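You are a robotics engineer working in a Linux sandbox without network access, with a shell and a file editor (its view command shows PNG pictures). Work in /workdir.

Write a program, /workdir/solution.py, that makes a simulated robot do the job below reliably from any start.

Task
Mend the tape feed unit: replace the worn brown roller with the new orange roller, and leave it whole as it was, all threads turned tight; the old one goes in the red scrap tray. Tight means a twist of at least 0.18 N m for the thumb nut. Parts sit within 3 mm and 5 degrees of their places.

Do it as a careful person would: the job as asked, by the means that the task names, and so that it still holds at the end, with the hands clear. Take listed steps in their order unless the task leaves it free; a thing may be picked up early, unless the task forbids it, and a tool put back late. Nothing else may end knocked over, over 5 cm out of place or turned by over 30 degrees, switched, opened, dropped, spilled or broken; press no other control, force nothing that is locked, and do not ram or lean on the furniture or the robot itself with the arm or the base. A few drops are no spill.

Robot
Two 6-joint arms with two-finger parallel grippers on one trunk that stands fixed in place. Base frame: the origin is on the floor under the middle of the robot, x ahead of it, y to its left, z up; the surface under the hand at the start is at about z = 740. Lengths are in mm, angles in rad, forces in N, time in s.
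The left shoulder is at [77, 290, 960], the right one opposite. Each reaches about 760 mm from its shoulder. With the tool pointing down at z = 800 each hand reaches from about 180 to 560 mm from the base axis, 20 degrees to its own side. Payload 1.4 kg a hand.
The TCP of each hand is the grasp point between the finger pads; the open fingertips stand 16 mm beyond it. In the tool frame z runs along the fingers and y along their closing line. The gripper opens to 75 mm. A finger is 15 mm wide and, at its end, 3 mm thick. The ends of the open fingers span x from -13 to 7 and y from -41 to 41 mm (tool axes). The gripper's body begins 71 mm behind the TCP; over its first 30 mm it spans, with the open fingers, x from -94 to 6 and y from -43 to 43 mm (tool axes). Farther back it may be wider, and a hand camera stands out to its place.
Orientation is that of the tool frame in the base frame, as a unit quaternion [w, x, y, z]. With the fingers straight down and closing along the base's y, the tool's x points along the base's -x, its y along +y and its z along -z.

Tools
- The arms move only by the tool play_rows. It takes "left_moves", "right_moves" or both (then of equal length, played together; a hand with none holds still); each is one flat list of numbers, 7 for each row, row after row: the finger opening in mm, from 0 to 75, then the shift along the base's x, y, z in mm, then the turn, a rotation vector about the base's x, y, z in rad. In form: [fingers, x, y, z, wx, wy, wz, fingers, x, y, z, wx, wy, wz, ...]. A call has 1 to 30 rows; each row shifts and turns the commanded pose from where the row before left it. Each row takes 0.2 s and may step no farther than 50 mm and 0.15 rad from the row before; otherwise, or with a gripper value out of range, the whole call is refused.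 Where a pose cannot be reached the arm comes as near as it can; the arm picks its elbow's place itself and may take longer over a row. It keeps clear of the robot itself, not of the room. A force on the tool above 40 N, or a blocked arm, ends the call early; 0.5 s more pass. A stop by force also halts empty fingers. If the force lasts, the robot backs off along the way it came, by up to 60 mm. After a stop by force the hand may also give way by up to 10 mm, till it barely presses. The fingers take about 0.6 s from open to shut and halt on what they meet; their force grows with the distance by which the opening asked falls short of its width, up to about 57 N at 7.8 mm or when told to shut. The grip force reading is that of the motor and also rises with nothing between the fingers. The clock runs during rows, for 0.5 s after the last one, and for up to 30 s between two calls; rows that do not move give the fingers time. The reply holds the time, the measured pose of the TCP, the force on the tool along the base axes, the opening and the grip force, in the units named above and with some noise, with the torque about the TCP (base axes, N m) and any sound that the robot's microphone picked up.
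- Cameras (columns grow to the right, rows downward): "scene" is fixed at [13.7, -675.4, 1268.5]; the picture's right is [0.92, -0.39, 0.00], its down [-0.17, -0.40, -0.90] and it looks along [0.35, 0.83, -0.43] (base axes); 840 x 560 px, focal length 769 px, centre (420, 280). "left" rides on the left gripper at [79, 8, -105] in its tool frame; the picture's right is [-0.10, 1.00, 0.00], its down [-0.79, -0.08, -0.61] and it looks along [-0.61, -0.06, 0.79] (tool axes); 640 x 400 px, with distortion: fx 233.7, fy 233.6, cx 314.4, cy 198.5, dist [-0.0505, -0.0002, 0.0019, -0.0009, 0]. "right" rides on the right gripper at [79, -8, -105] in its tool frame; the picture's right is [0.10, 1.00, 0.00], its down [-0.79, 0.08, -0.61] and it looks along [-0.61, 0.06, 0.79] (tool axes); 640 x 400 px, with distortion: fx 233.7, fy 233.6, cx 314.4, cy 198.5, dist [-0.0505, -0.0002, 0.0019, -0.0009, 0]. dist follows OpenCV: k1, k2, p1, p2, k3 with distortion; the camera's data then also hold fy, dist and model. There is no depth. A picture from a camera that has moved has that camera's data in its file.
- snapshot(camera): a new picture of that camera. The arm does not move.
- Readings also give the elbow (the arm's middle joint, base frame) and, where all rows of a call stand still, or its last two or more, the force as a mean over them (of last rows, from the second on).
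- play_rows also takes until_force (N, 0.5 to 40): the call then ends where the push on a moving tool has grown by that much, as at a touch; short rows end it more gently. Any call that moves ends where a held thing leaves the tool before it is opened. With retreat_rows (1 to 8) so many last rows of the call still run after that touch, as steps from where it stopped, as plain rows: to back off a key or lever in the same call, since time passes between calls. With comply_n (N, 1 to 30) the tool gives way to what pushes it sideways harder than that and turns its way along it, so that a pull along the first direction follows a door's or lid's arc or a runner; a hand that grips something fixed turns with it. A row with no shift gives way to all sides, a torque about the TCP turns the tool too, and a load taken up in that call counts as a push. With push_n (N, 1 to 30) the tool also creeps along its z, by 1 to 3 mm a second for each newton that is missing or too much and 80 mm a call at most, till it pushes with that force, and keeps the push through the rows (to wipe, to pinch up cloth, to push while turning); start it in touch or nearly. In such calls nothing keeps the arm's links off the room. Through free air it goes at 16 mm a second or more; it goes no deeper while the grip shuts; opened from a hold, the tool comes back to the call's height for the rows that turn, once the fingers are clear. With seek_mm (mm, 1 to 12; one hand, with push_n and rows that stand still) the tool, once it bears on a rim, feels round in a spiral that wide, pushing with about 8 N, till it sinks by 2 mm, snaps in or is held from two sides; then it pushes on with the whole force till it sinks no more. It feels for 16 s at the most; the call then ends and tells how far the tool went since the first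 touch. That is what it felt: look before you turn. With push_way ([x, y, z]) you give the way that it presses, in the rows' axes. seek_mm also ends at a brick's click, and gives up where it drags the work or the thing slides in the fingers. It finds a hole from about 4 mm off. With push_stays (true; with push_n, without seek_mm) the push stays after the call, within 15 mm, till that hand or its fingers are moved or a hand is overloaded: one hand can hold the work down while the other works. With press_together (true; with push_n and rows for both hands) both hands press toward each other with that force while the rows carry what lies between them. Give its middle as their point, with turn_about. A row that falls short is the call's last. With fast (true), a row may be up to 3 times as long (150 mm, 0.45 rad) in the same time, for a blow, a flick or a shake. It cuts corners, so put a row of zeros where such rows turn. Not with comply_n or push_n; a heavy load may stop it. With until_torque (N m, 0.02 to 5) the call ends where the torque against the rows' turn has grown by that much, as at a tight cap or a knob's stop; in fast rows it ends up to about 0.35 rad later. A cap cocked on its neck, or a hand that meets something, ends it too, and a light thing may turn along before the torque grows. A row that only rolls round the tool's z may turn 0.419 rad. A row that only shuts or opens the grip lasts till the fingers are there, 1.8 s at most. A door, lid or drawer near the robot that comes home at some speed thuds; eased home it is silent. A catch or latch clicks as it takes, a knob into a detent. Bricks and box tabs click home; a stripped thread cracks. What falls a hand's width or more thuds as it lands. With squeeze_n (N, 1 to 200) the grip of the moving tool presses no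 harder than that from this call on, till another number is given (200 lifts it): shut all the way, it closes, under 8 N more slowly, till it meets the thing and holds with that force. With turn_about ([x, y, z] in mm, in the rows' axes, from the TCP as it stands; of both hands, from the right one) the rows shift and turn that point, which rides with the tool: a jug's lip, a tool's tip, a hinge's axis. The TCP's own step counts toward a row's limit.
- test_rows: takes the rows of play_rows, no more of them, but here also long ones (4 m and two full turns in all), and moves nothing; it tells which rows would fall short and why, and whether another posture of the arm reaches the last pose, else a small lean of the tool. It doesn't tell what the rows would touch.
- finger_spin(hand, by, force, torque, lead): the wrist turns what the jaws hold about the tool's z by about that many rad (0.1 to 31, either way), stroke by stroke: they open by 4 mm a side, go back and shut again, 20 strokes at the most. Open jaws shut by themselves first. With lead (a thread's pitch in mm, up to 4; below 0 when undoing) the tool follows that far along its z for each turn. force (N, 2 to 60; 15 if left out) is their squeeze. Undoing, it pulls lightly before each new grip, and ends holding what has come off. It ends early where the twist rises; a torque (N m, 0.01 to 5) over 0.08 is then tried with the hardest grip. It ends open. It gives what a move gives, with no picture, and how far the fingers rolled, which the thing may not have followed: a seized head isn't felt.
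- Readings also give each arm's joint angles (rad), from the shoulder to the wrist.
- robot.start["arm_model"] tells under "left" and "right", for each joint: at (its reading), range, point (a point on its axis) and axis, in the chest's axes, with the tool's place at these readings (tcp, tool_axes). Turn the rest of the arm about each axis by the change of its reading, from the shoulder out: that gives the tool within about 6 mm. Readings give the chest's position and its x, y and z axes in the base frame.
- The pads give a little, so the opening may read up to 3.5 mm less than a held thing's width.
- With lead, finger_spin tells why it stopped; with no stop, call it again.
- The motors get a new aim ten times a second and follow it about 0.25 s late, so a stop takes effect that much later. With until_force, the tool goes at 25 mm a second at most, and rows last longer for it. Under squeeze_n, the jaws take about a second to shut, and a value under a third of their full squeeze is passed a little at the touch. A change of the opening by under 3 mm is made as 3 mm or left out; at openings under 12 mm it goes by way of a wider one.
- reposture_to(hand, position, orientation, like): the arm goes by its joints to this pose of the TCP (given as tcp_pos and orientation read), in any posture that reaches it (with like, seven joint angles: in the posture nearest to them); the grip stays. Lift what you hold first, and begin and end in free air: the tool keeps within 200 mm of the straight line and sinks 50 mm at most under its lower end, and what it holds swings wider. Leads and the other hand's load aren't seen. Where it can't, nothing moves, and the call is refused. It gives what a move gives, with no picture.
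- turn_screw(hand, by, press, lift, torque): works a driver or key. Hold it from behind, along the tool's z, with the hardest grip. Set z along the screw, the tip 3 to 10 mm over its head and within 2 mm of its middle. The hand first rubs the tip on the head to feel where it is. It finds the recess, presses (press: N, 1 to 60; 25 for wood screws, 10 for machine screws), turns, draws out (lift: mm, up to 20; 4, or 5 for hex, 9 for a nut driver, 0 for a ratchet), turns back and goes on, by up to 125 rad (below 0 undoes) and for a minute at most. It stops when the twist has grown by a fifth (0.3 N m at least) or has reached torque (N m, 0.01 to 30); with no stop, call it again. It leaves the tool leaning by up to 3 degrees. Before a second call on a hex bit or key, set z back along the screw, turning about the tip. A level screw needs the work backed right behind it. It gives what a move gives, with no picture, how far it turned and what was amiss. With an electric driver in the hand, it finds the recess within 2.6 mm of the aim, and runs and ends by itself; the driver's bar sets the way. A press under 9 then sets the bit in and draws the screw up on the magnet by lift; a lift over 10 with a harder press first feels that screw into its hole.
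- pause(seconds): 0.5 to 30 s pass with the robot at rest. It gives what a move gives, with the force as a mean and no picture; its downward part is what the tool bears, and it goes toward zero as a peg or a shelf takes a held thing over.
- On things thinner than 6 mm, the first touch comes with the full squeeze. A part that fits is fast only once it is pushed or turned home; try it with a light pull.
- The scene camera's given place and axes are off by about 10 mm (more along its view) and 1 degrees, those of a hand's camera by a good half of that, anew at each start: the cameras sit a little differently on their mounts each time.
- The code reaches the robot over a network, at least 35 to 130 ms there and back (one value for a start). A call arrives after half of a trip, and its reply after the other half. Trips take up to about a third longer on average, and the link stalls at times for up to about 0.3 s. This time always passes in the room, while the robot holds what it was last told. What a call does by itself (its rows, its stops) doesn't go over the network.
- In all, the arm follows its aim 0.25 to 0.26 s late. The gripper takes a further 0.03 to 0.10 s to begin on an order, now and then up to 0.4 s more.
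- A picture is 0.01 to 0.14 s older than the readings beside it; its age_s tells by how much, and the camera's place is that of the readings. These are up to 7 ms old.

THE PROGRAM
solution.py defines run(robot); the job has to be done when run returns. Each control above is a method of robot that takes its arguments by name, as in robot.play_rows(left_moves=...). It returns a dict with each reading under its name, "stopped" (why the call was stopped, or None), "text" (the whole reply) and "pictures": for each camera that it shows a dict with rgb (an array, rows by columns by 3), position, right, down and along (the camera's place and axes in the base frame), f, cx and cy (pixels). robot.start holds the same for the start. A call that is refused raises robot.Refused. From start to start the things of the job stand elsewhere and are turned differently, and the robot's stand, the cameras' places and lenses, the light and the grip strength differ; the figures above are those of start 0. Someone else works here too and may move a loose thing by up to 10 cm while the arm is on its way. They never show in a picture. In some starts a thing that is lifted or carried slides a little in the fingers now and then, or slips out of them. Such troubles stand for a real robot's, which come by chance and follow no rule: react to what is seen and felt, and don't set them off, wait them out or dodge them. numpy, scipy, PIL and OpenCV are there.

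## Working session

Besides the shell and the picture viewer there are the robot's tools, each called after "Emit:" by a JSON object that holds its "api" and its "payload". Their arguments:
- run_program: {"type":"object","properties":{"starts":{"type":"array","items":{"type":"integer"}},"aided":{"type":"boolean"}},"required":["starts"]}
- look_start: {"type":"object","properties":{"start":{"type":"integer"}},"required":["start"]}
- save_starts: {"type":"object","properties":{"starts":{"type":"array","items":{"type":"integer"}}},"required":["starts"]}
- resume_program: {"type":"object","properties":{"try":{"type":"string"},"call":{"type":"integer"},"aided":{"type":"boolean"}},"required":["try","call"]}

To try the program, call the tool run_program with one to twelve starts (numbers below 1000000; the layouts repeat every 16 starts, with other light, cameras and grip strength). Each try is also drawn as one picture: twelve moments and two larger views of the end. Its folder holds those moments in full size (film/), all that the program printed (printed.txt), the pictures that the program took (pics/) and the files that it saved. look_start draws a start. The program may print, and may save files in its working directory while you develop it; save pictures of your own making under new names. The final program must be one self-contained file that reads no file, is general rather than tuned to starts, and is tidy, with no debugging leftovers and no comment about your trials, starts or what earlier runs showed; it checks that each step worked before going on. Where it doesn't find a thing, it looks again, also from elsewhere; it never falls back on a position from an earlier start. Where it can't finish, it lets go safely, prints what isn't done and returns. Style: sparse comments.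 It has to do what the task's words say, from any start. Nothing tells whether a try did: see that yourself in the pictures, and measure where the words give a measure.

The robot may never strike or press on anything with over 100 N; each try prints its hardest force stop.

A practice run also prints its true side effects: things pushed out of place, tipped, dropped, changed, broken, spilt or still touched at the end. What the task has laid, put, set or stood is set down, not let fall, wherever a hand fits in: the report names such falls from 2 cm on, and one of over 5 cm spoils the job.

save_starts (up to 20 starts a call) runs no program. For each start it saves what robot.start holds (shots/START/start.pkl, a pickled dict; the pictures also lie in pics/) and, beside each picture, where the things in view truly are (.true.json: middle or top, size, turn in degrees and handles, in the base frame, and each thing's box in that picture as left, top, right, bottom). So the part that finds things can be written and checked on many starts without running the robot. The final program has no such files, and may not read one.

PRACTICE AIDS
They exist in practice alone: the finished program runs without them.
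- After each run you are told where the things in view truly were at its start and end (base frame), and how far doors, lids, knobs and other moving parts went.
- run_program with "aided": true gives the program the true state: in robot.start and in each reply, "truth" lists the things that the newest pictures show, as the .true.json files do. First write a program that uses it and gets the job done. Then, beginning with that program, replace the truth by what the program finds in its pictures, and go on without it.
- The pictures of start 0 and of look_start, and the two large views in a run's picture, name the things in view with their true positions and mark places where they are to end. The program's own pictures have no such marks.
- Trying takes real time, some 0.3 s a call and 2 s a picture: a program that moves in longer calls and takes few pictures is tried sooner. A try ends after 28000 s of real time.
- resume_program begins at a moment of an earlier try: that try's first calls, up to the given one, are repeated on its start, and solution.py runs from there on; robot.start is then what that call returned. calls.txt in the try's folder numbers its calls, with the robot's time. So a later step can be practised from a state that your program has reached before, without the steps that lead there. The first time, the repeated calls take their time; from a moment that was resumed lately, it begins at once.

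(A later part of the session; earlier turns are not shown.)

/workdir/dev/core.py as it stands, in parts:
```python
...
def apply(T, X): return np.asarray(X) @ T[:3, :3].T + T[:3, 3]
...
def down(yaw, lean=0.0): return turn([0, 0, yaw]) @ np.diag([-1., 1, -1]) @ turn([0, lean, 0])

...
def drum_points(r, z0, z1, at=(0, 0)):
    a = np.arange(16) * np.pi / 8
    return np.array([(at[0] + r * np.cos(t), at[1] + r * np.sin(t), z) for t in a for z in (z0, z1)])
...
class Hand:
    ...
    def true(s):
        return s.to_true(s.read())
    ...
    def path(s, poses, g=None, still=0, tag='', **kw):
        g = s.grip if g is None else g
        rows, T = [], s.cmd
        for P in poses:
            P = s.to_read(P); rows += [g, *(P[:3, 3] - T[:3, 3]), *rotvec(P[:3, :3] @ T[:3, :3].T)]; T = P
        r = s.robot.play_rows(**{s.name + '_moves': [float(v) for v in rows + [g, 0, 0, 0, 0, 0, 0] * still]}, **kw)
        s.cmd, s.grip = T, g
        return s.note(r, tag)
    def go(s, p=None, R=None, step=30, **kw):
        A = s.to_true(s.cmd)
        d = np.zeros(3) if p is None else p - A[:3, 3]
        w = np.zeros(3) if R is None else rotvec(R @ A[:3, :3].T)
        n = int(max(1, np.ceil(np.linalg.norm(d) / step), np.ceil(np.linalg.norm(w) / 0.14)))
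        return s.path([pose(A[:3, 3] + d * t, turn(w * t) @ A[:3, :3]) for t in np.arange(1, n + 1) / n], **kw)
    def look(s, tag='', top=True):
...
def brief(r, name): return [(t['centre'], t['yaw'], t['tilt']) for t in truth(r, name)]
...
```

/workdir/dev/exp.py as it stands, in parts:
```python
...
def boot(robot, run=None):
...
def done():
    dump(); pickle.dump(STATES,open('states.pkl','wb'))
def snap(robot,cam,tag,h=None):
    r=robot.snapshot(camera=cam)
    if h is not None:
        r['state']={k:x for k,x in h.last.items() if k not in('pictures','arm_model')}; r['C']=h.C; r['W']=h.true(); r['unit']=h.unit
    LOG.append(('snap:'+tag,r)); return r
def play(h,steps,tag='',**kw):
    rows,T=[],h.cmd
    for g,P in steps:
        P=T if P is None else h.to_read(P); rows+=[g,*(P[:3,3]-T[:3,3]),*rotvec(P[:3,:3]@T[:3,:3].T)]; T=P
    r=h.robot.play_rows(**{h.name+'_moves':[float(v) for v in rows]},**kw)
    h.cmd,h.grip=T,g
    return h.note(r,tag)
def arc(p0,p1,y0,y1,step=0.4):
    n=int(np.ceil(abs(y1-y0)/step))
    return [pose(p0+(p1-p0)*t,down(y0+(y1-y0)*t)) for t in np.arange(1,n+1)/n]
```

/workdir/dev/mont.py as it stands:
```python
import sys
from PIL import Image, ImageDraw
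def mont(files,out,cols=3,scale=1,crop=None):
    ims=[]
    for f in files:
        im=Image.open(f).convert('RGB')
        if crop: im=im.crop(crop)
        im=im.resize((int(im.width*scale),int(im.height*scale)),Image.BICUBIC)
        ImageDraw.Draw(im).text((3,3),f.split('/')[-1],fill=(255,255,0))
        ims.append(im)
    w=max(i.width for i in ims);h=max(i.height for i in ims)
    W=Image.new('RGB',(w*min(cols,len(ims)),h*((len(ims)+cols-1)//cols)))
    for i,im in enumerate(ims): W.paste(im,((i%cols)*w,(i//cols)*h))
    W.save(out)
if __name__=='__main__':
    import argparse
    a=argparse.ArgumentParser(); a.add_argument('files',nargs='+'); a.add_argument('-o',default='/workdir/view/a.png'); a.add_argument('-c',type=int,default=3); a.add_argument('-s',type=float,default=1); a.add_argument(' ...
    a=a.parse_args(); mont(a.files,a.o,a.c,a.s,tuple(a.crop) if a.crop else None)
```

Emit:
{"api": "run_program", "payload": {"starts": [0], "aided": true}}

```text
start 0: the program ran to its end; ended at 101 s after 57 calls; force stops 0; side effects: feed nut1 is still touched; picture: runs/008_start0/film.png
truly, at the start (base frame, mm): blue pinch roller middle [367.0, -53.0, 794.0], turned -90.0 degrees; orange roller middle [273.0, 4.0, 751.0], turned 21.0 degrees; bearing bridge middle [367.0, -37.0, 814.0], turned -90.0 degrees; thumb nut middle [367.0, 25.0, 826.0], turned -90.0 degrees; thumb nut middle [367.0, -99.0, 826.0], turned -90.0 degrees; worn brown roller middle [367.0, -20.0, 791.0], turned -90.0 degrees; red scrap tray inside top [417.0, 263.0, 744.0], turned -87.0 degrees; red scrap tray middle [417.0, 263.0, 757.0], turned -87.0 degrees; leaflet middle [566.0, -110.0, 873.0], turned -94.0 degrees
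truly, at the end (base frame, mm): blue pinch roller middle [367.0, -53.0, 794.0], turned -90.0 degrees; orange roller middle [273.0, 4.0, 751.0], turned 21.0 degrees; bearing bridge middle [367.0, -37.0, 814.0], turned -90.0 degrees; thumb nut middle [367.0, 25.0, 826.0], turned -90.0 degrees; thumb nut middle [364.0, -99.0, 837.0], turned -44.0 degrees; worn brown roller middle [367.0, -20.0, 791.0], turned -90.0 degrees; red scrap tray inside top [417.0, 263.0, 744.0], turned -87.0 degrees; leaflet middle [566.0, -110.0, 873.0], turned -94.0 degrees; red scrap tray middle [417.0, 263.0, 757.0], turned -87.0 degrees
.06] F [0.46, 0.99, -0.49] [0.15, -0.28, -0.01] g 24.8 37.0  
turn t 66.8 p [367.72 -99.55 841.71] err [ 0.72 -0.54 -4.37] [ 0.13 -0.19 -0.51] F [6.8, 4.4, -3.6] [-0.01, -0.1, -0.06] g 24.8 36.9  
  rise 2.317255093653671
back t 69.5 p [ 366.   -100.06  839.91] err [-0.94 -1.07 -0.71] [-0.53  0.06  0.32] F [5.2, 3.1, -1.6] [-0.05, 0.04, 0.06] g 37.6 0.1  
    ([367.0, -99.0, 830.0], 113.0, 0)
shut t 71.0 p [366.92 -99.48 839.47] err [-0.04 -0.47 -1.11] [-0.38 -0.15 -0.04] F [-2.7, -0.8, -0.55] [0.1, -0.22, -0.05] g 24.8 37.0  
turn t 73.5 p [367.52 -99.84 842.02] err [ 0.52 -0.84 -4.58] [ 0.18 -0.09 -0.51] F [4.0, 1.6, -3.3] [-0.01, -0.06, -0.07] g 24.8 36.8  
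  rise 2.5517232048580354
back t 76.4 p [366.51 -99.23 839.95] err [-0.44 -0.27 -1.23] [-0.56  0.48  0.06] F [5.1, 3.6, -1.9] [-0.03, 0.02, 0.05] g 37.6 0.0  
shut t 77.6 p [367.24 -98.77 839.69] err [ 0.26  0.23 -1.43] [-0.17 -0.    0.07] F [4.89, 3.56, -0.2] [-0.14, 0.12, 0.04] g 24.8 37.2  
turn t 80.1 p [ 367.62 -100.15  842.61] err [ 0.62 -1.14 -4.49] [ 0.02 -0.14 -0.26] F [9.0, 4.0, -5.3] [-0.01, -0.11, -0.05] g 24.8 36.7  
  rise 2.9218048158390957
back t 83.1 p [365.9  -99.43 840.75] err [-1.04 -0.47 -0.94] [-0.62  0.37  0.31] F [5.1, 2.7, -1.0] [-0.05, 0.02, 0.05] g 38.0 0.1  
shut t 84.5 p [366.83 -98.37 840.68] err [-0.14  0.63 -0.94] [-0.23 -0.1   0.17] F [4.04, 2.6, -0.57] [0.01, 0.04, 0.01] g 25.1 36.8  
turn t 86.8 p [367.91 -99.65 843.02] err [ 0.92 -0.64 -4.61] [-0.12 -0.19 -0.52] F [6.1, 3.3, -1.0] [0.1, 0.04, -0.08] g 25.1 37.0  
  rise 2.3353124397614238
back t 89.6 p [365.92 -99.84 841.03] err [-1.04 -0.87 -1.16] [-0.42  0.26  0.32] F [0.9, 0.0, 0.0] [-0.08, 0.06, 0.03] g 38.0 0.0  
    ([367.0, -99.0, 831.0], -58.0, 0)
shut t 91.4 p [367.04 -99.37 841.19] err [ 0.06 -0.37 -0.96] [-0.17 -0.    0.07] F [0.48, 0.95, -0.49] [-0.02, -0.04, 0.04] g 25.1 33.7  
turn t 93.8 p [367.81 -99.55 843.7 ] err [ 0.82 -0.54 -4.42] [-0.18 -0.29 -0.42] F [7.3, 2.7, -3.4] [0.04, -0.13, -0.11] g 25.1 33.8  
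  rise 2.5125441388702257
back t 96.6 p [ 366.31 -100.12  840.87] err [-0.64 -1.17 -1.87] [-0.57  0.47  0.47] F [4.4, 2.4, 0.2] [-0.06, -0.01, 0.06] g 38.0 0.1  
shut t 97.8 p [367.34 -99.75 841.21] err [ 0.36 -0.77 -1.47] [-0.22  0.15  0.22] F [2.24, 2.27, -0.39] [-0.07, 0.02, 0.03] g 24.8 37.3  
turn t 100.4 p [ 366.61 -100.83  847.73] err [-0.38 -1.84 -0.94] [-0.03  0.02 -0.36] F [5.4, 3.8, -1.1] [-0.06, -0.04, -0.08] g 24.8 36.1  
  rise 6.51942214605242
    ([364.0, -99.0, 837.0], -44.0, 1)
```

```bash
cd /workdir; head -48 runs/008_start0/printed.txt | cut -c1-230; ls runs/008_start0/pics | tail -4; python3 dev/mont.py $(ls runs/008_start0/pics/*_right.png | tail -1) $(ls runs/008_start0/pics/*_scene.png | tail -1) -c 2 -s 1.2
```

```text
left cal {'match': 0.96, 'seen': 1.0, 'rms': 0.07, 'x': array([-0.95, -2.35,  0.44,  0.29, -0.1 ,  0.22, -0.14]), 'sd': array([0.58, 0.25, 0.3 , 0.13, 0.22, 0.08, 0.12])}
right cal {'match': 0.98, 'seen': 1.0, 'rms': 0.08, 'x': array([-4.79,  1.79, -3.98,  0.81, -0.57,  0.43,  0.04]), 'sd': array([0.49, 0.24, 0.25, 0.12, 0.18, 0.08, 0.11])}
 t 2.8 p [ 299.8  400.7 1001.5] err [-0.2  0.7  1.5] [ 0.46 -0.    0.34] F [-3.3, -0.6, -2.4] [0.07, -0.01, 0.05] g 74.9 0.0  
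 t 4.2 p [367.5 -99.7 910.8] err [ 0.5 -0.7  0.8] [-0.11 -0.    0.11] F [-6.2, -3.2, -1.8] [0.0, 0.07, -0.06] g 74.9 0.1  
  look  1.0 1.0 0.14 [ 0.42  5.94  0.87 -0.42 -2.71 -1.81  0.07] [0.5  0.35 0.35 0.14 0.19 0.06 0.09] dp [ 6.38 -6.48 -1.32] [-0.42  2.71 -1.82] tcp [ 367.78 -105.65  911.71]
 t 8.1 p [365.22 -98.53 859.03] err [-1.75  0.44 -1.02] [-0.25  0.29 -0.46] F [4.2, 3.4, -0.7] [0.02, 0.04, -0.03] g 38.0 0.1  
  look  0.99 0.89 0.12 [-4.9  -1.28 -1.5   0.56 -0.7  -0.09 -0.13] [0.31 0.22 0.24 0.13 0.18 0.05 0.09] dp [ 8.29 -9.23 -3.29] [-1.31  2.76 -1.92] tcp [ 366.93 -103.32  857.61]
 t 9.4 p [ 367.59 -100.18  836.59] err [ 0.6  -1.17 -0.41] [-0.12 -0.18 -0.31] F [2.2, 1.8, -0.2] [-0.1, -0.02, -0.06] g 38.0 0.1  
  look Y1 0.92 0.9 0.14 [ 1.26  0.4   1.22  0.19 -0.26  0.32 -0.  ] [0.23 0.16 0.21 0.12 0.17 0.05 0.1 ] dp [ 7.72 -7.38 -2.29] [-1.64  2.76 -1.61] tcp [367.19 -98.91 837.8 ]
 t 12.0 p [367.47 -98.04 838.11] err [0.47 0.98 1.14] [-0.02 -0.27  0.13] F [-2.1, -0.6, 0.5] [-0.03, -0.03, 0.06] g 38.0 0.0  
  look Y60 1.0 0.9 0.18 [ 1.19 -1.11  0.11  0.11  0.27 -0.01  0.17] [0.17 0.19 0.18 0.13 0.11 0.05 0.08] dp [ 7.27 -6.45 -1.96] [-1.35  2.73 -1.61] tcp [367.09 -96.45 838.23]
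 t 14.3 p [ 365.72 -100.09  836.7 ] err [-1.25 -1.09 -0.34] [-0.44  0.09  0.1 ] F [-0.5, -0.2, -1.0] [-0.03, 0.0, 0.05] g 38.0 0.0  
  look Y0 1.0 0.89 0.16 [-0.85 -0.7  -0.34  1.01 -0.1   0.05  0.06] [0.2  0.14 0.22 0.09 0.13 0.05 0.11] dp [ 6.65 -8.   -2.37] [-0.34  2.85 -1.54] tcp [364.86 -99.38 836.37]
 t 16.7 p [365.99 -99.03 836.04] err [-1.01 -0.07 -1.04] [0.01 0.52 0.57] F [1.6, 1.5, -0.6] [0.04, 0.01, 0.04] g 38.0 0.1  
  look Y-60 1.0 0.69 0.08 [-0.69 -0.98  0.79 -0.23 -0.05 -0.21 -0.08] [0.27 0.25 0.29 0.18 0.27 0.09 0.15] dp [ 7.51 -6.83 -1.63] [-0.42  3.07 -1.75] tcp [366.5  -97.93 836.82]
 t 19.8 p [366.54 -98.43 837.16] err [-0.46  0.58  0.19] [-0.02 -0.26 -0.49] F [-4.7, -2.9, -0.7] [0.06, 0.01, -0.07] g 38.0 0.0  
  look mid 1.0 0.85 0.09 [-0.06  3.19 -0.78  0.    0.03 -0.12  0.02] [0.23 0.13 0.18 0.09 0.16 0.05 0.1 ] dp [ 8.94 -9.79 -2.37] [-0.4   3.04 -1.87] tcp [ 367.99 -101.28  836.4 ]
 t 22.9 p [365.32 -99.05 836.02] err [-1.64 -0.07 -1.02] [-0.41  0.26  0.06] F [3.9, 2.6, -1.3] [-0.04, 0.03, 0.06] g 38.0 0.1  
shut t 24.3 p [366.94 -98.85 835.81] err [-0.04  0.13 -1.22] [-0.21  0.15  0.07] F [2.85, 2.02, -0.5] [-0.12, 0.14, 0.02] g 25.1 36.4  
turn t 26.7 p [ 367.91 -100.03  838.64] err [ 0.92 -1.04 -4.38] [-0.07 -0.09 -0.77] F [6.7, -0.3, -6.3] [0.22, -0.22, -0.04] g 25.1 36.2  
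  rise 2.828856447734097
back t 29.5 p [366.12 -99.85 836.51] err [-0.84 -0.87 -1.03] [-0.38  0.11  0.32] F [5.2, 2.4, -1.6] [-0.06, 0.0, 0.06] g 38.0 0.2  
    ([367.0, -99.0, 826.0], 94.0, 0)
shut t 30.8 p [367.03 -98.97 836.09] err [ 0.06  0.03 -1.43] [-0.33 -0.05  0.06] F [0.21, 0.29, -0.24] [0.06, -0.01, 0.0] g 24.8 37.1  
turn t 33.2 p [367.31 -99.33 838.93] err [ 0.32 -0.34 -4.6 ] [ 0.08 -0.04 -0.62] F [6.5, 4.2, -6.2] [-0.02, -0.09, -0.06] g 24.8 36.7  
  rise 2.8489292293526205
back t 36.2 p [ 365.44 -100.03  837.24] err [-1.54 -1.07 -0.85] [-0.27  0.31  0.48] F [5.0, 2.1, -1.2] [-0.08, 0.04, 0.05] g 38.0 0.1  
shut t 37.4 p [366.75 -98.57 837.49] err [-0.24  0.43 -0.55] [-0.07 -0.06  0.23] F [1.87, 0.96, -0.13] [-0.11, 0.1, 0.03] g 24.8 37.1  
turn t 39.9 p [367.41 -99.93 839.64] err [ 0.42 -0.94 -4.41] [-0.02  0.01 -0.52] F [-3.3, -6.0, -9.1] [0.02, -0.32, 0.0] g 24.8 36.2  
  rise 2.152890790082779
back t 42.7 p [366.12 -99.63 837.85] err [-0.84 -0.67 -0.76] [-0.47  0.42  0.32] F [4.8, 3.1, -1.0] [-0.02, 0.04, 0.09] g 37.6 0.0  
shut t 44.4 p [367.03 -98.85 837.82] err [ 0.06  0.13 -0.76] [-0.31  0.21  0.07] F [0.82, 0.67, -0.31] [0.13, -0.12, -0.02] g 24.4 34.1  
turn t 47.0 p [367.7  -99.91 840.37] err [ 0.72 -0.94 -4.22] [-0.17  0.22 -0.62] F [6.1, 4.2, -2.8] [0.15, -0.2, -0.08] g 24.4 34.2  
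  rise 2.553519462197528
back t 49.8 p [ 366.72 -100.23  838.55] err [-0.24 -1.27 -0.57] [-0.46  0.42  0.22] F [4.8, 3.1, -0.7] [-0.05, 0.03, 0.06] g 37.6 0.1  
    ([367.0, -99.0, 828.0], -72.0, 0)
shut t 51.3 p [367.04 -99.46 838.79] err [ 0.06 -0.47 -0.27] [-0.17 -0.    0.17] F [4.39, 2.56, 0.01] [0.04, 0.02, 0.03] g 24.4 37.8  
turn t 53.7 p [367.61 -99.02 841.16] err [ 0.62 -0.04 -3.94] [ 0.08  0.22 -0.41] F [6.2, 5.4, -5.3] [-0.09, -0.16, -0.08] g 24.4 38.2  
  rise 2.365641558215657
back t 56.5 p [366.22 -99.43 838.56] err [-0.74 -0.47 -1.09] [-0.47  0.42  0.47] F [6.2, 3.3, -1.5] [-0.04, 0.03, 0.05] g 38.6 0.1  
shut t 57.7 p [367.13 -99.26 838.3 ] err [ 0.16 -0.27 -1.29] [-0.27  0.05  0.17] F [1.35, 1.49, -0.32] [0.04, -0.02, -0.02] g 24.8 36.0  
turn t 60.2 p [367.42 -99.65 841.01] err [ 0.42 -0.64 -4.55] [ 0.13 -0.19 -0.36] F [9.2, 2.9, -5.6] [-0.03, -0.13, -0.07] g 24.4 36.0  
  rise 2.7056656601034774
back t 63.0 p [366.2  -99.83 839.26] err [-0.74 -0.87 -0.9 ] [-0.63  0.37  0.47] F [4.5, 3.8, -0.4] [-0.1, 0.01, 0.04] g 37.6 0.1  
shut t 64.4 p [367.42 -99.27 839.39] err [ 0.46 -0.27 -0.7 ] [-0.43  0.01  0.06] F [0.46, 0.99, -0.49] [0.15, -0.28, -0.01] g 24.8 37.0  
turn t 66.8 p [367.72 -99.55 841.71] err [ 0.72 -0.54 -4.37] [ 0.13 -0.19 -0.51] F [6.8, 4.4, -3.6] [-0.01, -0.1, -0.06] g 24.8 36.9  
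  rise 2.317255093653671
back t 69.5 p [ 366.   -100.06  839.91] err [-0.94 -1.07 -0.71] [-0.53  0.06  0.32] F [5.2, 3.1, -1.6] [-0.05, 0.04, 0.06] g 37.6 0.1  
071_right.json
071_right.png
072_scene.json
072_scene.png
```

View /workdir/view/a.png

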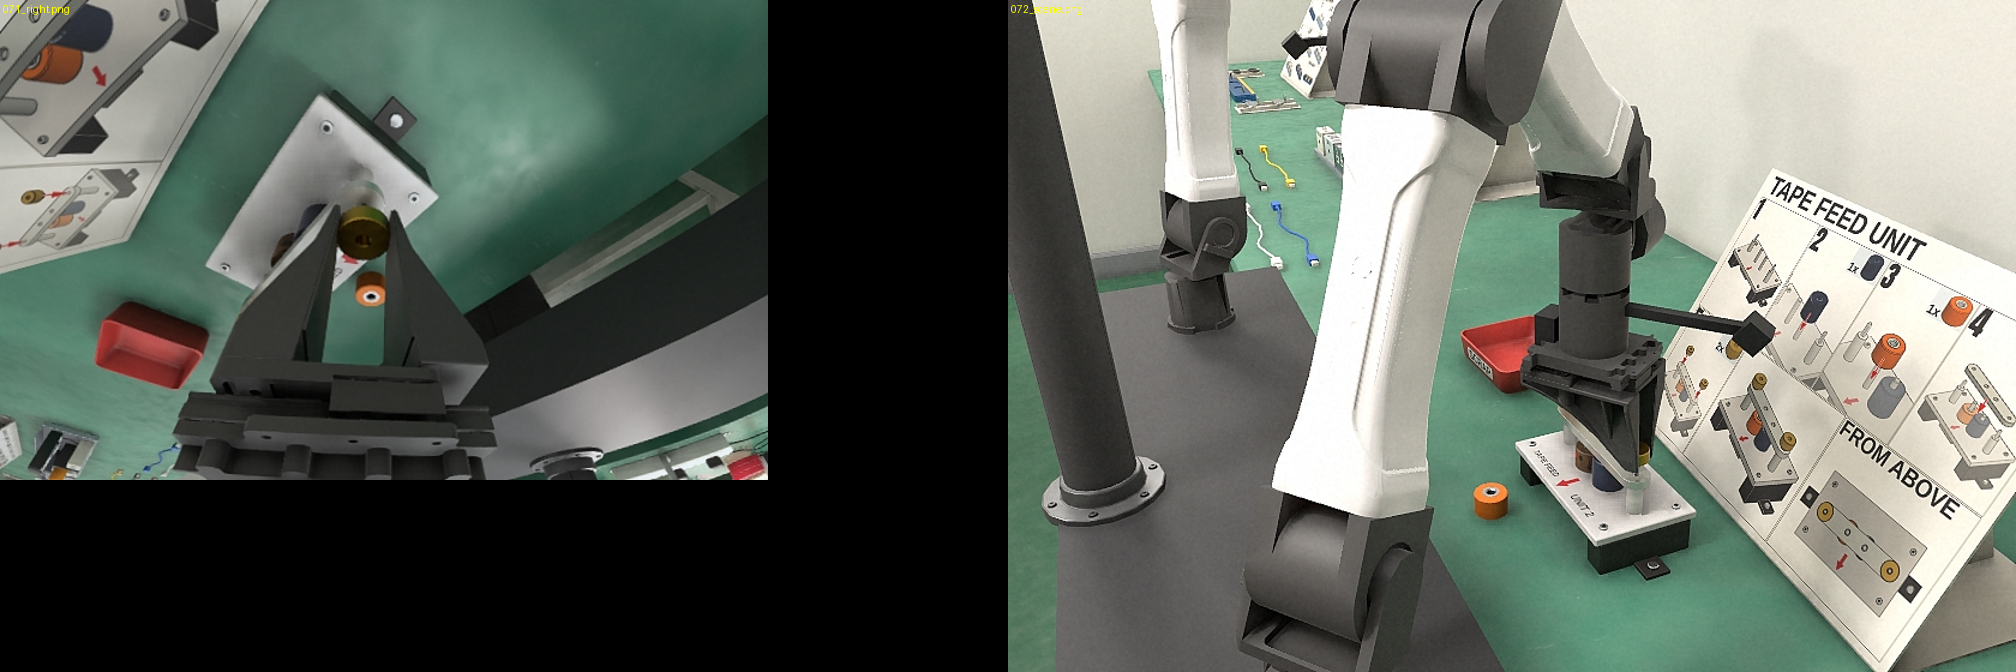

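```bash
cd /workdir && tail -4 runs/008_start0/calls.txt && cat >> dev/exp.py <<'EOF'
up=np.array([0,0,1.]); rad=np.radians
def show(r,*names):
    for n in names: print('    ',n,brief(r['truth'] if isinstance(r,dict) else r,n))
def undo(R,n,Y0,Y1):
    z=57
    R.go(n+[0,0,130],down((Y0+Y1)/2),g=38); R.look()
    R.go(n+[0,0,75],down(Y0)); R.look()
    R.go(n+z*up,down(Y0),step=10)
    for k in range(26):
        a=play(R,[(0,None)],'shut',squeeze_n=40); z0=R.true()[2,3]
        play(R,[(0,P) for P in arc(n+z*up,n+(z+7)*up,Y0,Y1)],'turn',fast=True)
        print('  rise',R.true()[2,3]-z0)
        if R.true()[2,3]-z0>5: break
        z+=abs(Y1-Y0)/2/np.pi
        play(R,[(38,None)]+[(38,P) for P in arc(n+(z+4)*up,n+z*up,Y1,Y0)],'back',fast=True)
EOF
cat > solution.py <<'EOF'
import sys; sys.path.insert(0,'/workdir/dev')
from exp import *
def run(robot):
  try:
    L,R,U,M=boot(robot,'008_start0')
    R.held=drum_points(14,0,20)
    R.go(apply(U,[0,-62,80])); R.go(apply(U,[0,-62,80]),down(0)); R.look('held'); show(R.truth,'thumb nut')
    R.go(apply(U,[0,-62,100])); R.look('held'); show(R.truth,'thumb nut')
    def park(p):
        R.go(apply(U,[*p,90]),down(0)); R.go(apply(U,[*p,-10])); R.look('park'); show(R.truth,'thumb nut')
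        R.go(apply(U,[*p,-24]),step=5,still=2,tag='down'); R.go(g=45); R.held=None; R.look('parked'); show(R.truth,'thumb nut')
        R.go(apply(U,[*p,30])); R.look('parked'); R.go(apply(U,[*p,100]))
    park((-100,-100))
    for y in (-50,0,90):
        R.go(apply(U,[0,-62,85]),down(rad(y)),g=60); R.look('stud')
    R.go(apply(U,[0,0,130]))
    undo(R,apply(U,[0,62,0]),rad(-50),rad(135))
    R.held=drum_points(14,0,20)
    R.go(apply(U,[0,62,90]));R.go(apply(U,[0,62,90]),down(0)); R.look('held'); show(R.truth,'thumb nut')
    park((-100,-45))
    R.go(apply(U,[0,0,100]),down(0),g=60); R.look('bridge')
    R.go(apply(U,[0,0,90]),down(rad(90)),g=50); R.look('bridge')
    R.go(apply(U,[0,0,60]),down(rad(90))); R.look('bridge')
    snap(robot,'scene','s')
  finally: done()
EOF
```

```text
54 97.8 s play_rows
55 100.4 s play_rows
56 100.5 s snapshot
57 100.6 s snapshot
```

Emit:
{"api": "resume_program", "payload": {"try": "008_start0", "call": 55, "aided": true}}

```text
start 0: the program ran to its end; ended at 224 s after 80 calls; force stops 2, the hardest at 54 N; side effects: none; picture: runs/009_start0/film.png
truly, at the start (base frame, mm): blue pinch roller middle [367.0, -53.0, 794.0], turned -90.0 degrees; orange roller middle [273.0, 4.0, 751.0], turned 21.0 degrees; bearing bridge middle [367.0, -37.0, 814.0], turned -90.0 degrees; thumb nut middle [367.0, 25.0, 826.0], turned -90.0 degrees; thumb nut middle [367.0, -99.0, 826.0], turned -90.0 degrees; worn brown roller middle [367.0, -20.0, 791.0], turned -90.0 degrees; red scrap tray inside top [417.0, 263.0, 744.0], turned -87.0 degrees; red scrap tray middle [417.0, 263.0, 757.0], turned -87.0 degrees; leaflet middle [566.0, -110.0, 873.0], turned -94.0 degrees
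truly, at the end (base frame, mm): blue pinch roller middle [367.0, -53.0, 794.0], turned -90.0 degrees; orange roller middle [273.0, 4.0, 751.0], turned 21.0 degrees; bearing bridge middle [367.0, -37.0, 814.0], turned -90.0 degrees; thumb nut middle [267.0, -82.0, 748.0], turned 175.0 degrees; thumb nut middle [272.0, -140.0, 748.0], turned -167.0 degrees; worn brown roller middle [367.0, -20.0, 791.0], turned -90.0 degrees; red scrap tray inside top [417.0, 263.0, 744.0], turned -87.0 degrees; leaflet middle [566.0, -110.0, 873.0], turned -94.0 degrees; red scrap tray middle [417.0, 263.0, 757.0], turned -87.0 degrees
.16 -84.39 768.87] err [-1.82 -2.4  12.79] [-0.93  0.28 -0.4 ] F [1.4, 1.0, 8.6] [0.11, -0.94, 0.11] g 24.8 37.9 stopped in row 5 (right hand): the force on the tool passed its limit at 46 N (the readings are from after the stop); the commanded pose is now the measured one ['stops so far: 2, the hardest at 54 N', 'stopped in row 5 (right hand): the force on the tool passed its limit at 46 N (the readings are from after the stop); the commanded pose is now the measured one']
 t 215.7 p [263.24 -88.37 770.15] err [-1.9 -4.   1.2] [-0.91  0.34 -0.59] F [-0.06, -1.34, 8.24] [0.6, -1.06, -0.23] g 44.6 0.0  ['stops so far: 2, the hardest at 54 N']
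  look parked 0.71 0.37 0.11 [ 0.36  2.38  1.11  0.21 -0.19 -0.09  0.5 ] [1.65 1.09 1.   0.36 0.43 0.48 0.17] dp [ 10.43 -13.01   0.37] [-1.09  3.31 -1.25] tcp [263.59 -90.74 771.28]
     thumb nut [([272.0, -140.0, 748.0], -167.0, 0), ([267.0, -82.0, 748.0], 175.0, 0)]
 t 216.8 p [265.9  -86.24 807.07] err [-1.08 -4.26 -3.  ] [-0.69  0.34 -0.12] F [-0.2, -0.1, -2.0] [-0.04, -0.09, 0.0] g 44.9 0.0  ['stops so far: 2, the hardest at 54 N']
  look parked 0.85 0.45 0.08 [ 3.13 -1.87 -3.49  0.71 -0.46  0.17  0.38] [0.78 0.64 0.56 0.3  0.34 0.32 0.14] dp [ 14.47 -12.6   -3.59] [-0.38  3.77 -1.08] tcp [268.92 -84.35 803.5 ]
 t 218.1 p [265.42 -85.34 877.31] err [-1.57 -3.37 -2.77] [-0.69  0.45  0.11] F [0.1, -0.6, -3.0] [-0.04, -0.08, 0.06] g 44.9 0.1  ['stops so far: 2, the hardest at 54 N']
 t 219.5 p [362.74 -36.32 877.99] err [-4.28  0.66 -2.07] [ 0.07  0.45 -0.16] F [-5.4, -4.3, -0.3] [0.03, 0.0, -0.06] g 60.1 0.1  ['stops so far: 2, the hardest at 54 N']
  look bridge 1.0 0.95 0.1 [-4.17 -4.34  0.44 -0.63  1.03 -0.57 -0.01] [0.33 0.21 0.21 0.09 0.16 0.06 0.09] dp [ 8.02 -7.19 -2.45] [-1.    2.74 -1.67] tcp [358.63 -31.92 878.35]
 t 222.6 p [363.31 -39.54 868.36] err [-3.66 -2.56 -1.68] [-0.66 -0.02 -0.55] F [-3.5, -3.6, -1.8] [0.03, -0.05, -0.04] g 49.8 0.1  ['stops so far: 2, the hardest at 54 N']
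  look bridge 1.0 0.81 0.12 [-3.13  2.38 -0.92 -0.16 -0.75 -0.27 -0.21] [0.19 0.36 0.25 0.21 0.12 0.05 0.1 ] dp [10.22 -8.68 -3.89] [-1.74  2.58 -1.95] tcp [365.65 -42.73 867.53]
 t 223.6 p [364.9  -39.89 842.51] err [-2.08 -2.87  2.52] [-0.43 -0.51 -0.43] F [1.8, 0.6, 0.8] [-0.07, -0.04, -0.03] g 49.8 0.0  ['stops so far: 2, the hardest at 54 N']
  look bridge 0.99 0.73 0.17 [-0.26 -0.7   0.33  0.15 -0.24  0.18 -0.31] [0.14 0.31 0.23 0.24 0.11 0.05 0.12] dp [ 9.71 -8.39 -3.75] [-1.99  2.72 -1.78] tcp [364.19 -40.14 842.84]
```

```bash
cd /workdir; grep -v -E "^(shut|turn|back|  rise)" runs/009_start0/printed.txt | cut -c1-200; ls runs/009_start0/pics/*.png | xargs -n1 basename | tr '\n' ' '; ls runs/009_start0/film
```

```text
resumed at 100.4 100.4
 t 101.2 p [ 367.02 -100.44  857.42] err [ 0.02 -1.44 -2.58] [ 0.07 -0.04 -0.26] F [1.5, 1.7, -3.4] [-0.02, -0.07, -0.04] g 24.8 36.1  
 t 105.0 p [365.83 -99.06 858.51] err [-1.13 -0.07 -1.52] [-0.52  0.17  0.29] F [1.7, 0.1, -1.0] [0.01, 0.04, 0.05] g 24.4 35.5  
  look held 1.0 0.93 0.15 [-1.64 -1.65 -0.25  0.02  0.29  0.21  0.03] [0.27 0.19 0.25 0.11 0.15 0.05 0.11] dp [ 6.62 -8.05 -2.42] [-0.38  2.75 -1.66] tcp [364.18 -97.43 858.24]
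     thumb nut [([368.0, -97.0, 847.0], -167.0, 1), ([367.0, 25.0, 826.0], -90.0, 0)]
 t 106.0 p [366.59 -98.35 878.02] err [-0.39  0.66 -1.98] [-0.39 -0.06 -0.05] F [-0.8, 0.0, -2.9] [0.05, -0.05, -0.01] g 24.4 35.0  
  look held 1.0 0.97 0.11 [-0.07 -0.77 -0.16  0.03  0.06  0.16  0.07] [0.35 0.25 0.29 0.12 0.16 0.05 0.11] dp [ 6.42 -7.24 -2.54] [-0.35  2.7  -1.5 ] tcp [366.52 -97.58 877.85]
     thumb nut [([371.0, -97.0, 867.0], -167.0, 1), ([367.0, 25.0, 826.0], -90.0, 0)]
 t 107.5 p [ 267.33 -138.16  870.49] err [ 0.36 -1.15  0.49] [-0.35 -0.06  0.32] F [3.8, 1.7, -1.0] [0.0, 0.06, 0.05] g 24.4 35.0  
 t 108.8 p [ 267.33 -136.77  769.66] err [ 0.36  0.25 -0.31] [-0.23 -0.29  0.21] F [0.7, 0.5, 1.5] [0.01, 0.05, 0.02] g 24.4 35.2  
  look park 0.8 0.57 0.14 [ 2.48  2.86  1.42  0.17 -0.58  0.34  0.79] [0.31 0.29 0.33 0.08 0.19 0.15 0.17] dp [ 10.25 -10.19  -1.57] [-0.19  3.28 -1.16] tcp [ 269.84 -139.61  771.07]
     thumb nut [([272.0, -138.0, 760.0], -168.0, 1), ([367.0, 25.0, 826.0], -90.0, 0)]
down t 110.8 p [ 267.33 -139.69  763.32] err [ 0.37 -2.7   7.31] [-0.81  0.05  0.2 ] F [-9.29, -10.35, 31.75] [1.62, -3.1, -0.3] g 24.4 35.1  
 t 111.6 p [ 267.94 -147.41  768.98] err [  1.07 -10.4   13.01] [-2.95 -0.44 -1.11] F [-9.1, -11.64, 33.76] [0.25, -0.94, 0.27] g 39.9 0.1 stopped in row 1 (right hand): the force on the tool passed i
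  look parked 0.82 0.56 0.19 [ 1.13 -1.17  1.18  0.03  0.11 -0.18  0.75] [0.32 0.28 0.35 0.09 0.19 0.15 0.17] dp [11.15 -9.17 -0.35] [-0.16  3.16 -1.33] tcp [ 269.09 -146.2   770.1 ]
     thumb nut [([272.0, -140.0, 748.0], -168.0, 0), ([367.0, 25.0, 826.0], -90.0, 0)]
 t 112.7 p [ 266.18 -137.39  804.32] err [-0.81 -0.4  -5.7 ] [-0.24  0.12  0.45] F [1.0, -0.2, -2.4] [-0.03, -0.09, 0.02] g 45.2 0.1  ['stops so far: 1, the hardest at 54 N']
  look parked 0.83 0.82 0.14 [-0.34  1.45 -1.75 -0.31  0.08 -0.22  0.51] [0.35 0.23 0.35 0.09 0.2  0.12 0.12] dp [ 10.61 -10.18  -1.98] [-0.47  3.07 -1.55] tcp [ 265.82 -138.94  802.66]
 t 114.0 p [ 265.72 -137.54  874.75] err [-1.27 -0.55 -5.26] [-0.13  0.12  0.45] F [1.5, -1.3, -2.5] [-0.02, -0.09, 0.06] g 45.2 0.1  ['stops so far: 1, the hardest at 54 N']
 t 116.0 p [365.55 -99.16 861.19] err [-1.46 -0.16 -3.81] [ 0.27 -0.2   0.77] F [-4.5, -2.4, 0.2] [-0.04, -0.04, 0.03] g 60.1 0.1  ['stops so far: 1, the hardest at 54 N']
  look stud 1.0 0.72 0.05 [-5.21  0.11  1.04  0.2   0.23  0.11  0.05] [0.34 0.28 0.32 0.16 0.24 0.09 0.13] dp [ 6.49 -6.17 -0.79] [-0.51  2.76 -1.44] tcp [362.06 -95.29 862.22]
 t 118.1 p [366.3  -97.79 860.37] err [-0.73  1.21 -4.62] [ 0.31  0.02 -0.52] F [-1.5, -2.3, -1.2] [-0.03, -0.08, 0.0] g 60.1 0.2  ['stops so far: 1, the hardest at 54 N']
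  look stud 1.0 0.96 0.14 [ 1.44  2.43 -1.26  0.22  0.03 -0.4   0.05] [0.27 0.19 0.25 0.11 0.15 0.05 0.11] dp [ 7.81 -9.41 -2.05] [-0.28  2.74 -1.84] tcp [ 367.7  -100.23  859.1 ]
 t 121.2 p [363.28 -98.41 859.76] err [-3.7   0.54 -5.32] [-0.36  0.54 -0.39] F [3.8, 2.0, -0.3] [-0.02, 0.07, -0.03] g 60.1 0.0  ['stops so far: 1, the hardest at 54 N']
  look stud 0.95 0.87 0.17 [-1.61  1.06  0.12  0.36 -1.1  -0.12  0.09] [0.16 0.3  0.22 0.17 0.09 0.06 0.08] dp [ 9.79 -8.56 -2.79] [-1.37  3.09 -1.98] tcp [ 364.33 -100.02  859.9 ]
 t 122.6 p [365.45 -35.47 904.91] err [-1.56  1.52 -5.1 ] [0.12 0.23 0.27] F [-4.7, -5.8, -1.2] [0.04, 0.01, 0.04] g 60.1 0.1  ['stops so far: 1, the hardest at 54 N']
 t 124.3 p [367.02  25.89 906.74] err [ 0.02  0.88 -3.28] [-0.01  0.18  0.33] F [-7.2, -8.1, -2.4] [0.03, -0.01, 0.09] g 39.9 0.1  ['stops so far: 1, the hardest at 54 N']
  look  1.0 0.73 0.05 [ 0.68  2.63 -1.29 -0.62  0.    0.07  0.15] [0.6  0.47 0.37 0.19 0.26 0.06 0.12] dp [11.07 -8.96 -4.07] [-1.82  2.65 -1.93] tcp [369.32  24.42 905.47]
 t 127.5 p [364.64  25.2  849.84] err [-2.36  0.17 -5.19] [0.03 0.13 0.53] F [6.0, 6.6, -0.3] [-0.02, 0.09, 0.02] g 39.9 0.1  ['stops so far: 1, the hardest at 54 N']
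  look  0.91 0.93 0.16 [-3.08  1.58 -0.05  0.11  0.    0.28  0.17] [0.26 0.18 0.24 0.12 0.16 0.05 0.09] dp [ 7.84 -7.67 -4.11] [-1.76  2.57 -1.65] tcp [361.43  26.5  849.8 ]
 t 128.6 p [365.65  25.87 835.13] err [-1.37  0.88 -1.84] [ 0.36 -0.19  0.3 ] F [1.9, 1.7, 0.6] [-0.02, 0.06, -0.06] g 39.9 0.0  ['stops so far: 1, the hardest at 54 N']
 t 205.4 p [364.97  25.37 861.68] err [-2.    0.35 -8.38] [-0.51  0.19 -0.09] F [0.1, 0.9, -3.0] [0.04, -0.04, -0.05] g 24.8 37.5  ['stops so far: 1, the hardest at 54 N']
 t 209.4 p [365.11  24.53 862.66] err [-1.89 -0.51 -7.41] [-0.06  0.5   0.65] F [7.7, 6.4, 0.0] [-0.07, -0.01, 0.02] g 24.8 37.9  ['stops so far: 1, the hardest at 54 N']
  look held 0.99 0.94 0.11 [ 0.3  -0.58 -0.95 -0.55 -0.03  0.02  0.04] [0.29 0.2  0.29 0.11 0.15 0.05 0.11] dp [ 8.17 -5.84 -5.1 ] [-2.31  2.58 -1.64] tcp [365.4   25.11 861.7 ]
     thumb nut [([272.0, -140.0, 748.0], -167.0, 0), ([367.0, 25.0, 857.0], 176.0, 1)]
 t 211.1 p [266.14 -80.98 862.86] err [-0.87  0.96 -7.23] [-0.36  0.63 -0.26] F [3.5, 4.4, -1.1] [-0.08, -0.01, -0.09] g 24.8 38.1  ['stops so far: 1, the hardest at 54 N']
 t 212.5 p [265.84 -81.4  765.02] err [-1.17  0.56 -5.03] [-0.13  0.41 -0.15] F [-2.6, -0.9, 6.4] [-0.16, -0.58, -0.05] g 24.8 37.9  ['stops so far: 1, the hardest at 54 N']
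  look park 0.78 0.35 0.08 [ 0.16  2.2   4.96  1.02 -0.54  0.46  0.31] [1.87 1.24 1.18 0.39 0.39 0.5  0.18] dp [  9.64 -10.08  -0.61] [-1.3   3.12 -1.16] tcp [266.1  -83.68 769.94]
     thumb nut [([272.0, -140.0, 748.0], -167.0, 0), ([266.0, -82.0, 764.0], 175.0, 0)]
down t 214.7 p [265.16 -84.39 768.87] err [-1.82 -2.4  12.79] [-0.93  0.28 -0.4 ] F [1.4, 1.0, 8.6] [0.11, -0.94, 0.11] g 24.8 37.9 stopped in row 5 (right hand): the force on the tool passed its limi
 t 215.7 p [263.24 -88.37 770.15] err [-1.9 -4.   1.2] [-0.91  0.34 -0.59] F [-0.06, -1.34, 8.24] [0.6, -1.06, -0.23] g 44.6 0.0  ['stops so far: 2, the hardest at 54 N']
  look parked 0.71 0.37 0.11 [ 0.36  2.38  1.11  0.21 -0.19 -0.09  0.5 ] [1.65 1.09 1.   0.36 0.43 0.48 0.17] dp [ 10.43 -13.01   0.37] [-1.09  3.31 -1.25] tcp [263.59 -90.74 771.28]
     thumb nut [([272.0, -140.0, 748.0], -167.0, 0), ([267.0, -82.0, 748.0], 175.0, 0)]
 t 216.8 p [265.9  -86.24 807.07] err [-1.08 -4.26 -3.  ] [-0.69  0.34 -0.12] F [-0.2, -0.1, -2.0] [-0.04, -0.09, 0.0] g 44.9 0.0  ['stops so far: 2, the hardest at 54 N']
  look parked 0.85 0.45 0.08 [ 3.13 -1.87 -3.49  0.71 -0.46  0.17  0.38] [0.78 0.64 0.56 0.3  0.34 0.32 0.14] dp [ 14.47 -12.6   -3.59] [-0.38  3.77 -1.08] tcp [268.92 -84.35 803.5 ]
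 t 218.1 p [265.42 -85.34 877.31] err [-1.57 -3.37 -2.77] [-0.69  0.45  0.11] F [0.1, -0.6, -3.0] [-0.04, -0.08, 0.06] g 44.9 0.1  ['stops so far: 2, the hardest at 54 N']
 t 219.5 p [362.74 -36.32 877.99] err [-4.28  0.66 -2.07] [ 0.07  0.45 -0.16] F [-5.4, -4.3, -0.3] [0.03, 0.0, -0.06] g 60.1 0.1  ['stops so far: 2, the hardest at 54 N']
  look bridge 1.0 0.95 0.1 [-4.17 -4.34  0.44 -0.63  1.03 -0.57 -0.01] [0.33 0.21 0.21 0.09 0.16 0.06 0.09] dp [ 8.02 -7.19 -2.45] [-1.    2.74 -1.67] tcp [358.63 -31.92 878.35]
 t 222.6 p [363.31 -39.54 868.36] err [-3.66 -2.56 -1.68] [-0.66 -0.02 -0.55] F [-3.5, -3.6, -1.8] [0.03, -0.05, -0.04] g 49.8 0.1  ['stops so far: 2, the hardest at 54 N']
  look bridge 1.0 0.81 0.12 [-3.13  2.38 -0.92 -0.16 -0.75 -0.27 -0.21] [0.19 0.36 0.25 0.21 0.12 0.05 0.1 ] dp [10.22 -8.68 -3.89] [-1.74  2.58 -1.95] tcp [365.65 -42.73 867.53]
 t 223.6 p [364.9  -39.89 842.51] err [-2.08 -2.87  2.52] [-0.43 -0.51 -0.43] F [1.8, 0.6, 0.8] [-0.07, -0.04, -0.03] g 49.8 0.0  ['stops so far: 2, the hardest at 54 N']
  look bridge 0.99 0.73 0.17 [-0.26 -0.7   0.33  0.15 -0.24  0.18 -0.31] [0.14 0.31 0.23 0.24 0.11 0.05 0.12] dp [ 9.71 -8.39 -3.75] [-1.99  2.72 -1.78] tcp [364.19 -40.14 842.84]
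074_right.png 077_right.png 080_right.png 084_right.png 086_right.png 089_right.png 092_right.png 094_right.png 097_right.png 100_right.png 147_right.png 151_right.png 154_right.png 156_right.png 159_right.png 161_right.png 163_right.png 164_scene.png 00_0s.png
01_20s.png
02_33s.png
03_54s.png
04_73s.png
05_94s.png
06_106s.png
07_124s.png
08_150s.png
09_179s.png
10_201s.png
11_224s.png
```

View /workdir/runs/009_start0/film.png

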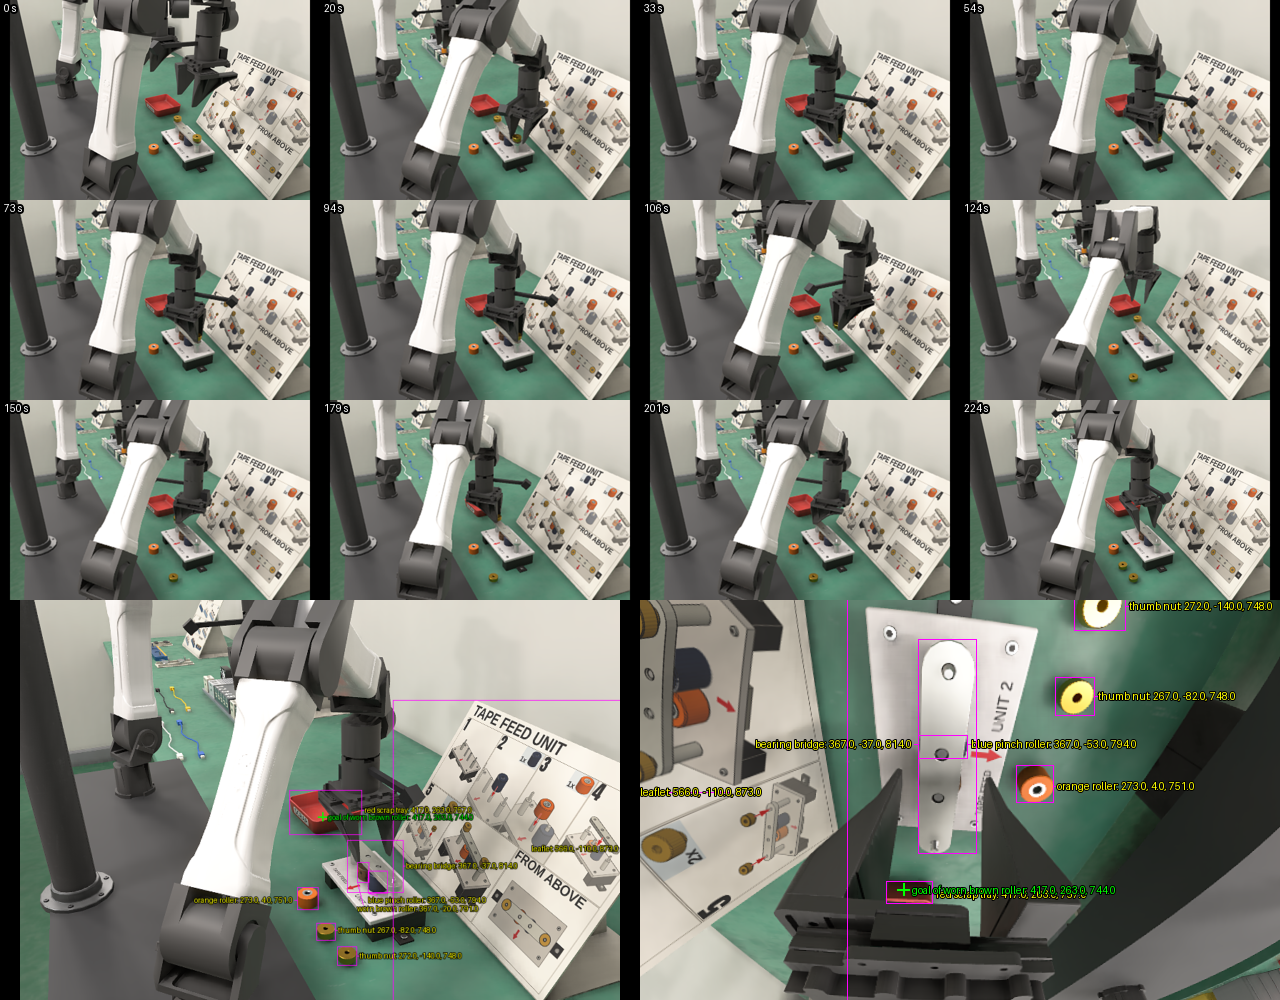

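```bash
cd /workdir && P=runs/009_start0/pics; python3 dev/mont.py $P/089_right.png $P/092_right.png $P/094_right.png $P/159_right.png $P/161_right.png $P/163_right.png -c 3 -s 2.2 --crop 170 0 470 260; python3 dev/mont.py $P/164_scene.png runs/009_start0/film/06_106s.png -c 2 -s 2.5 --crop 330 150 680 500 -o view/b.png
```

```text
(no output)
```

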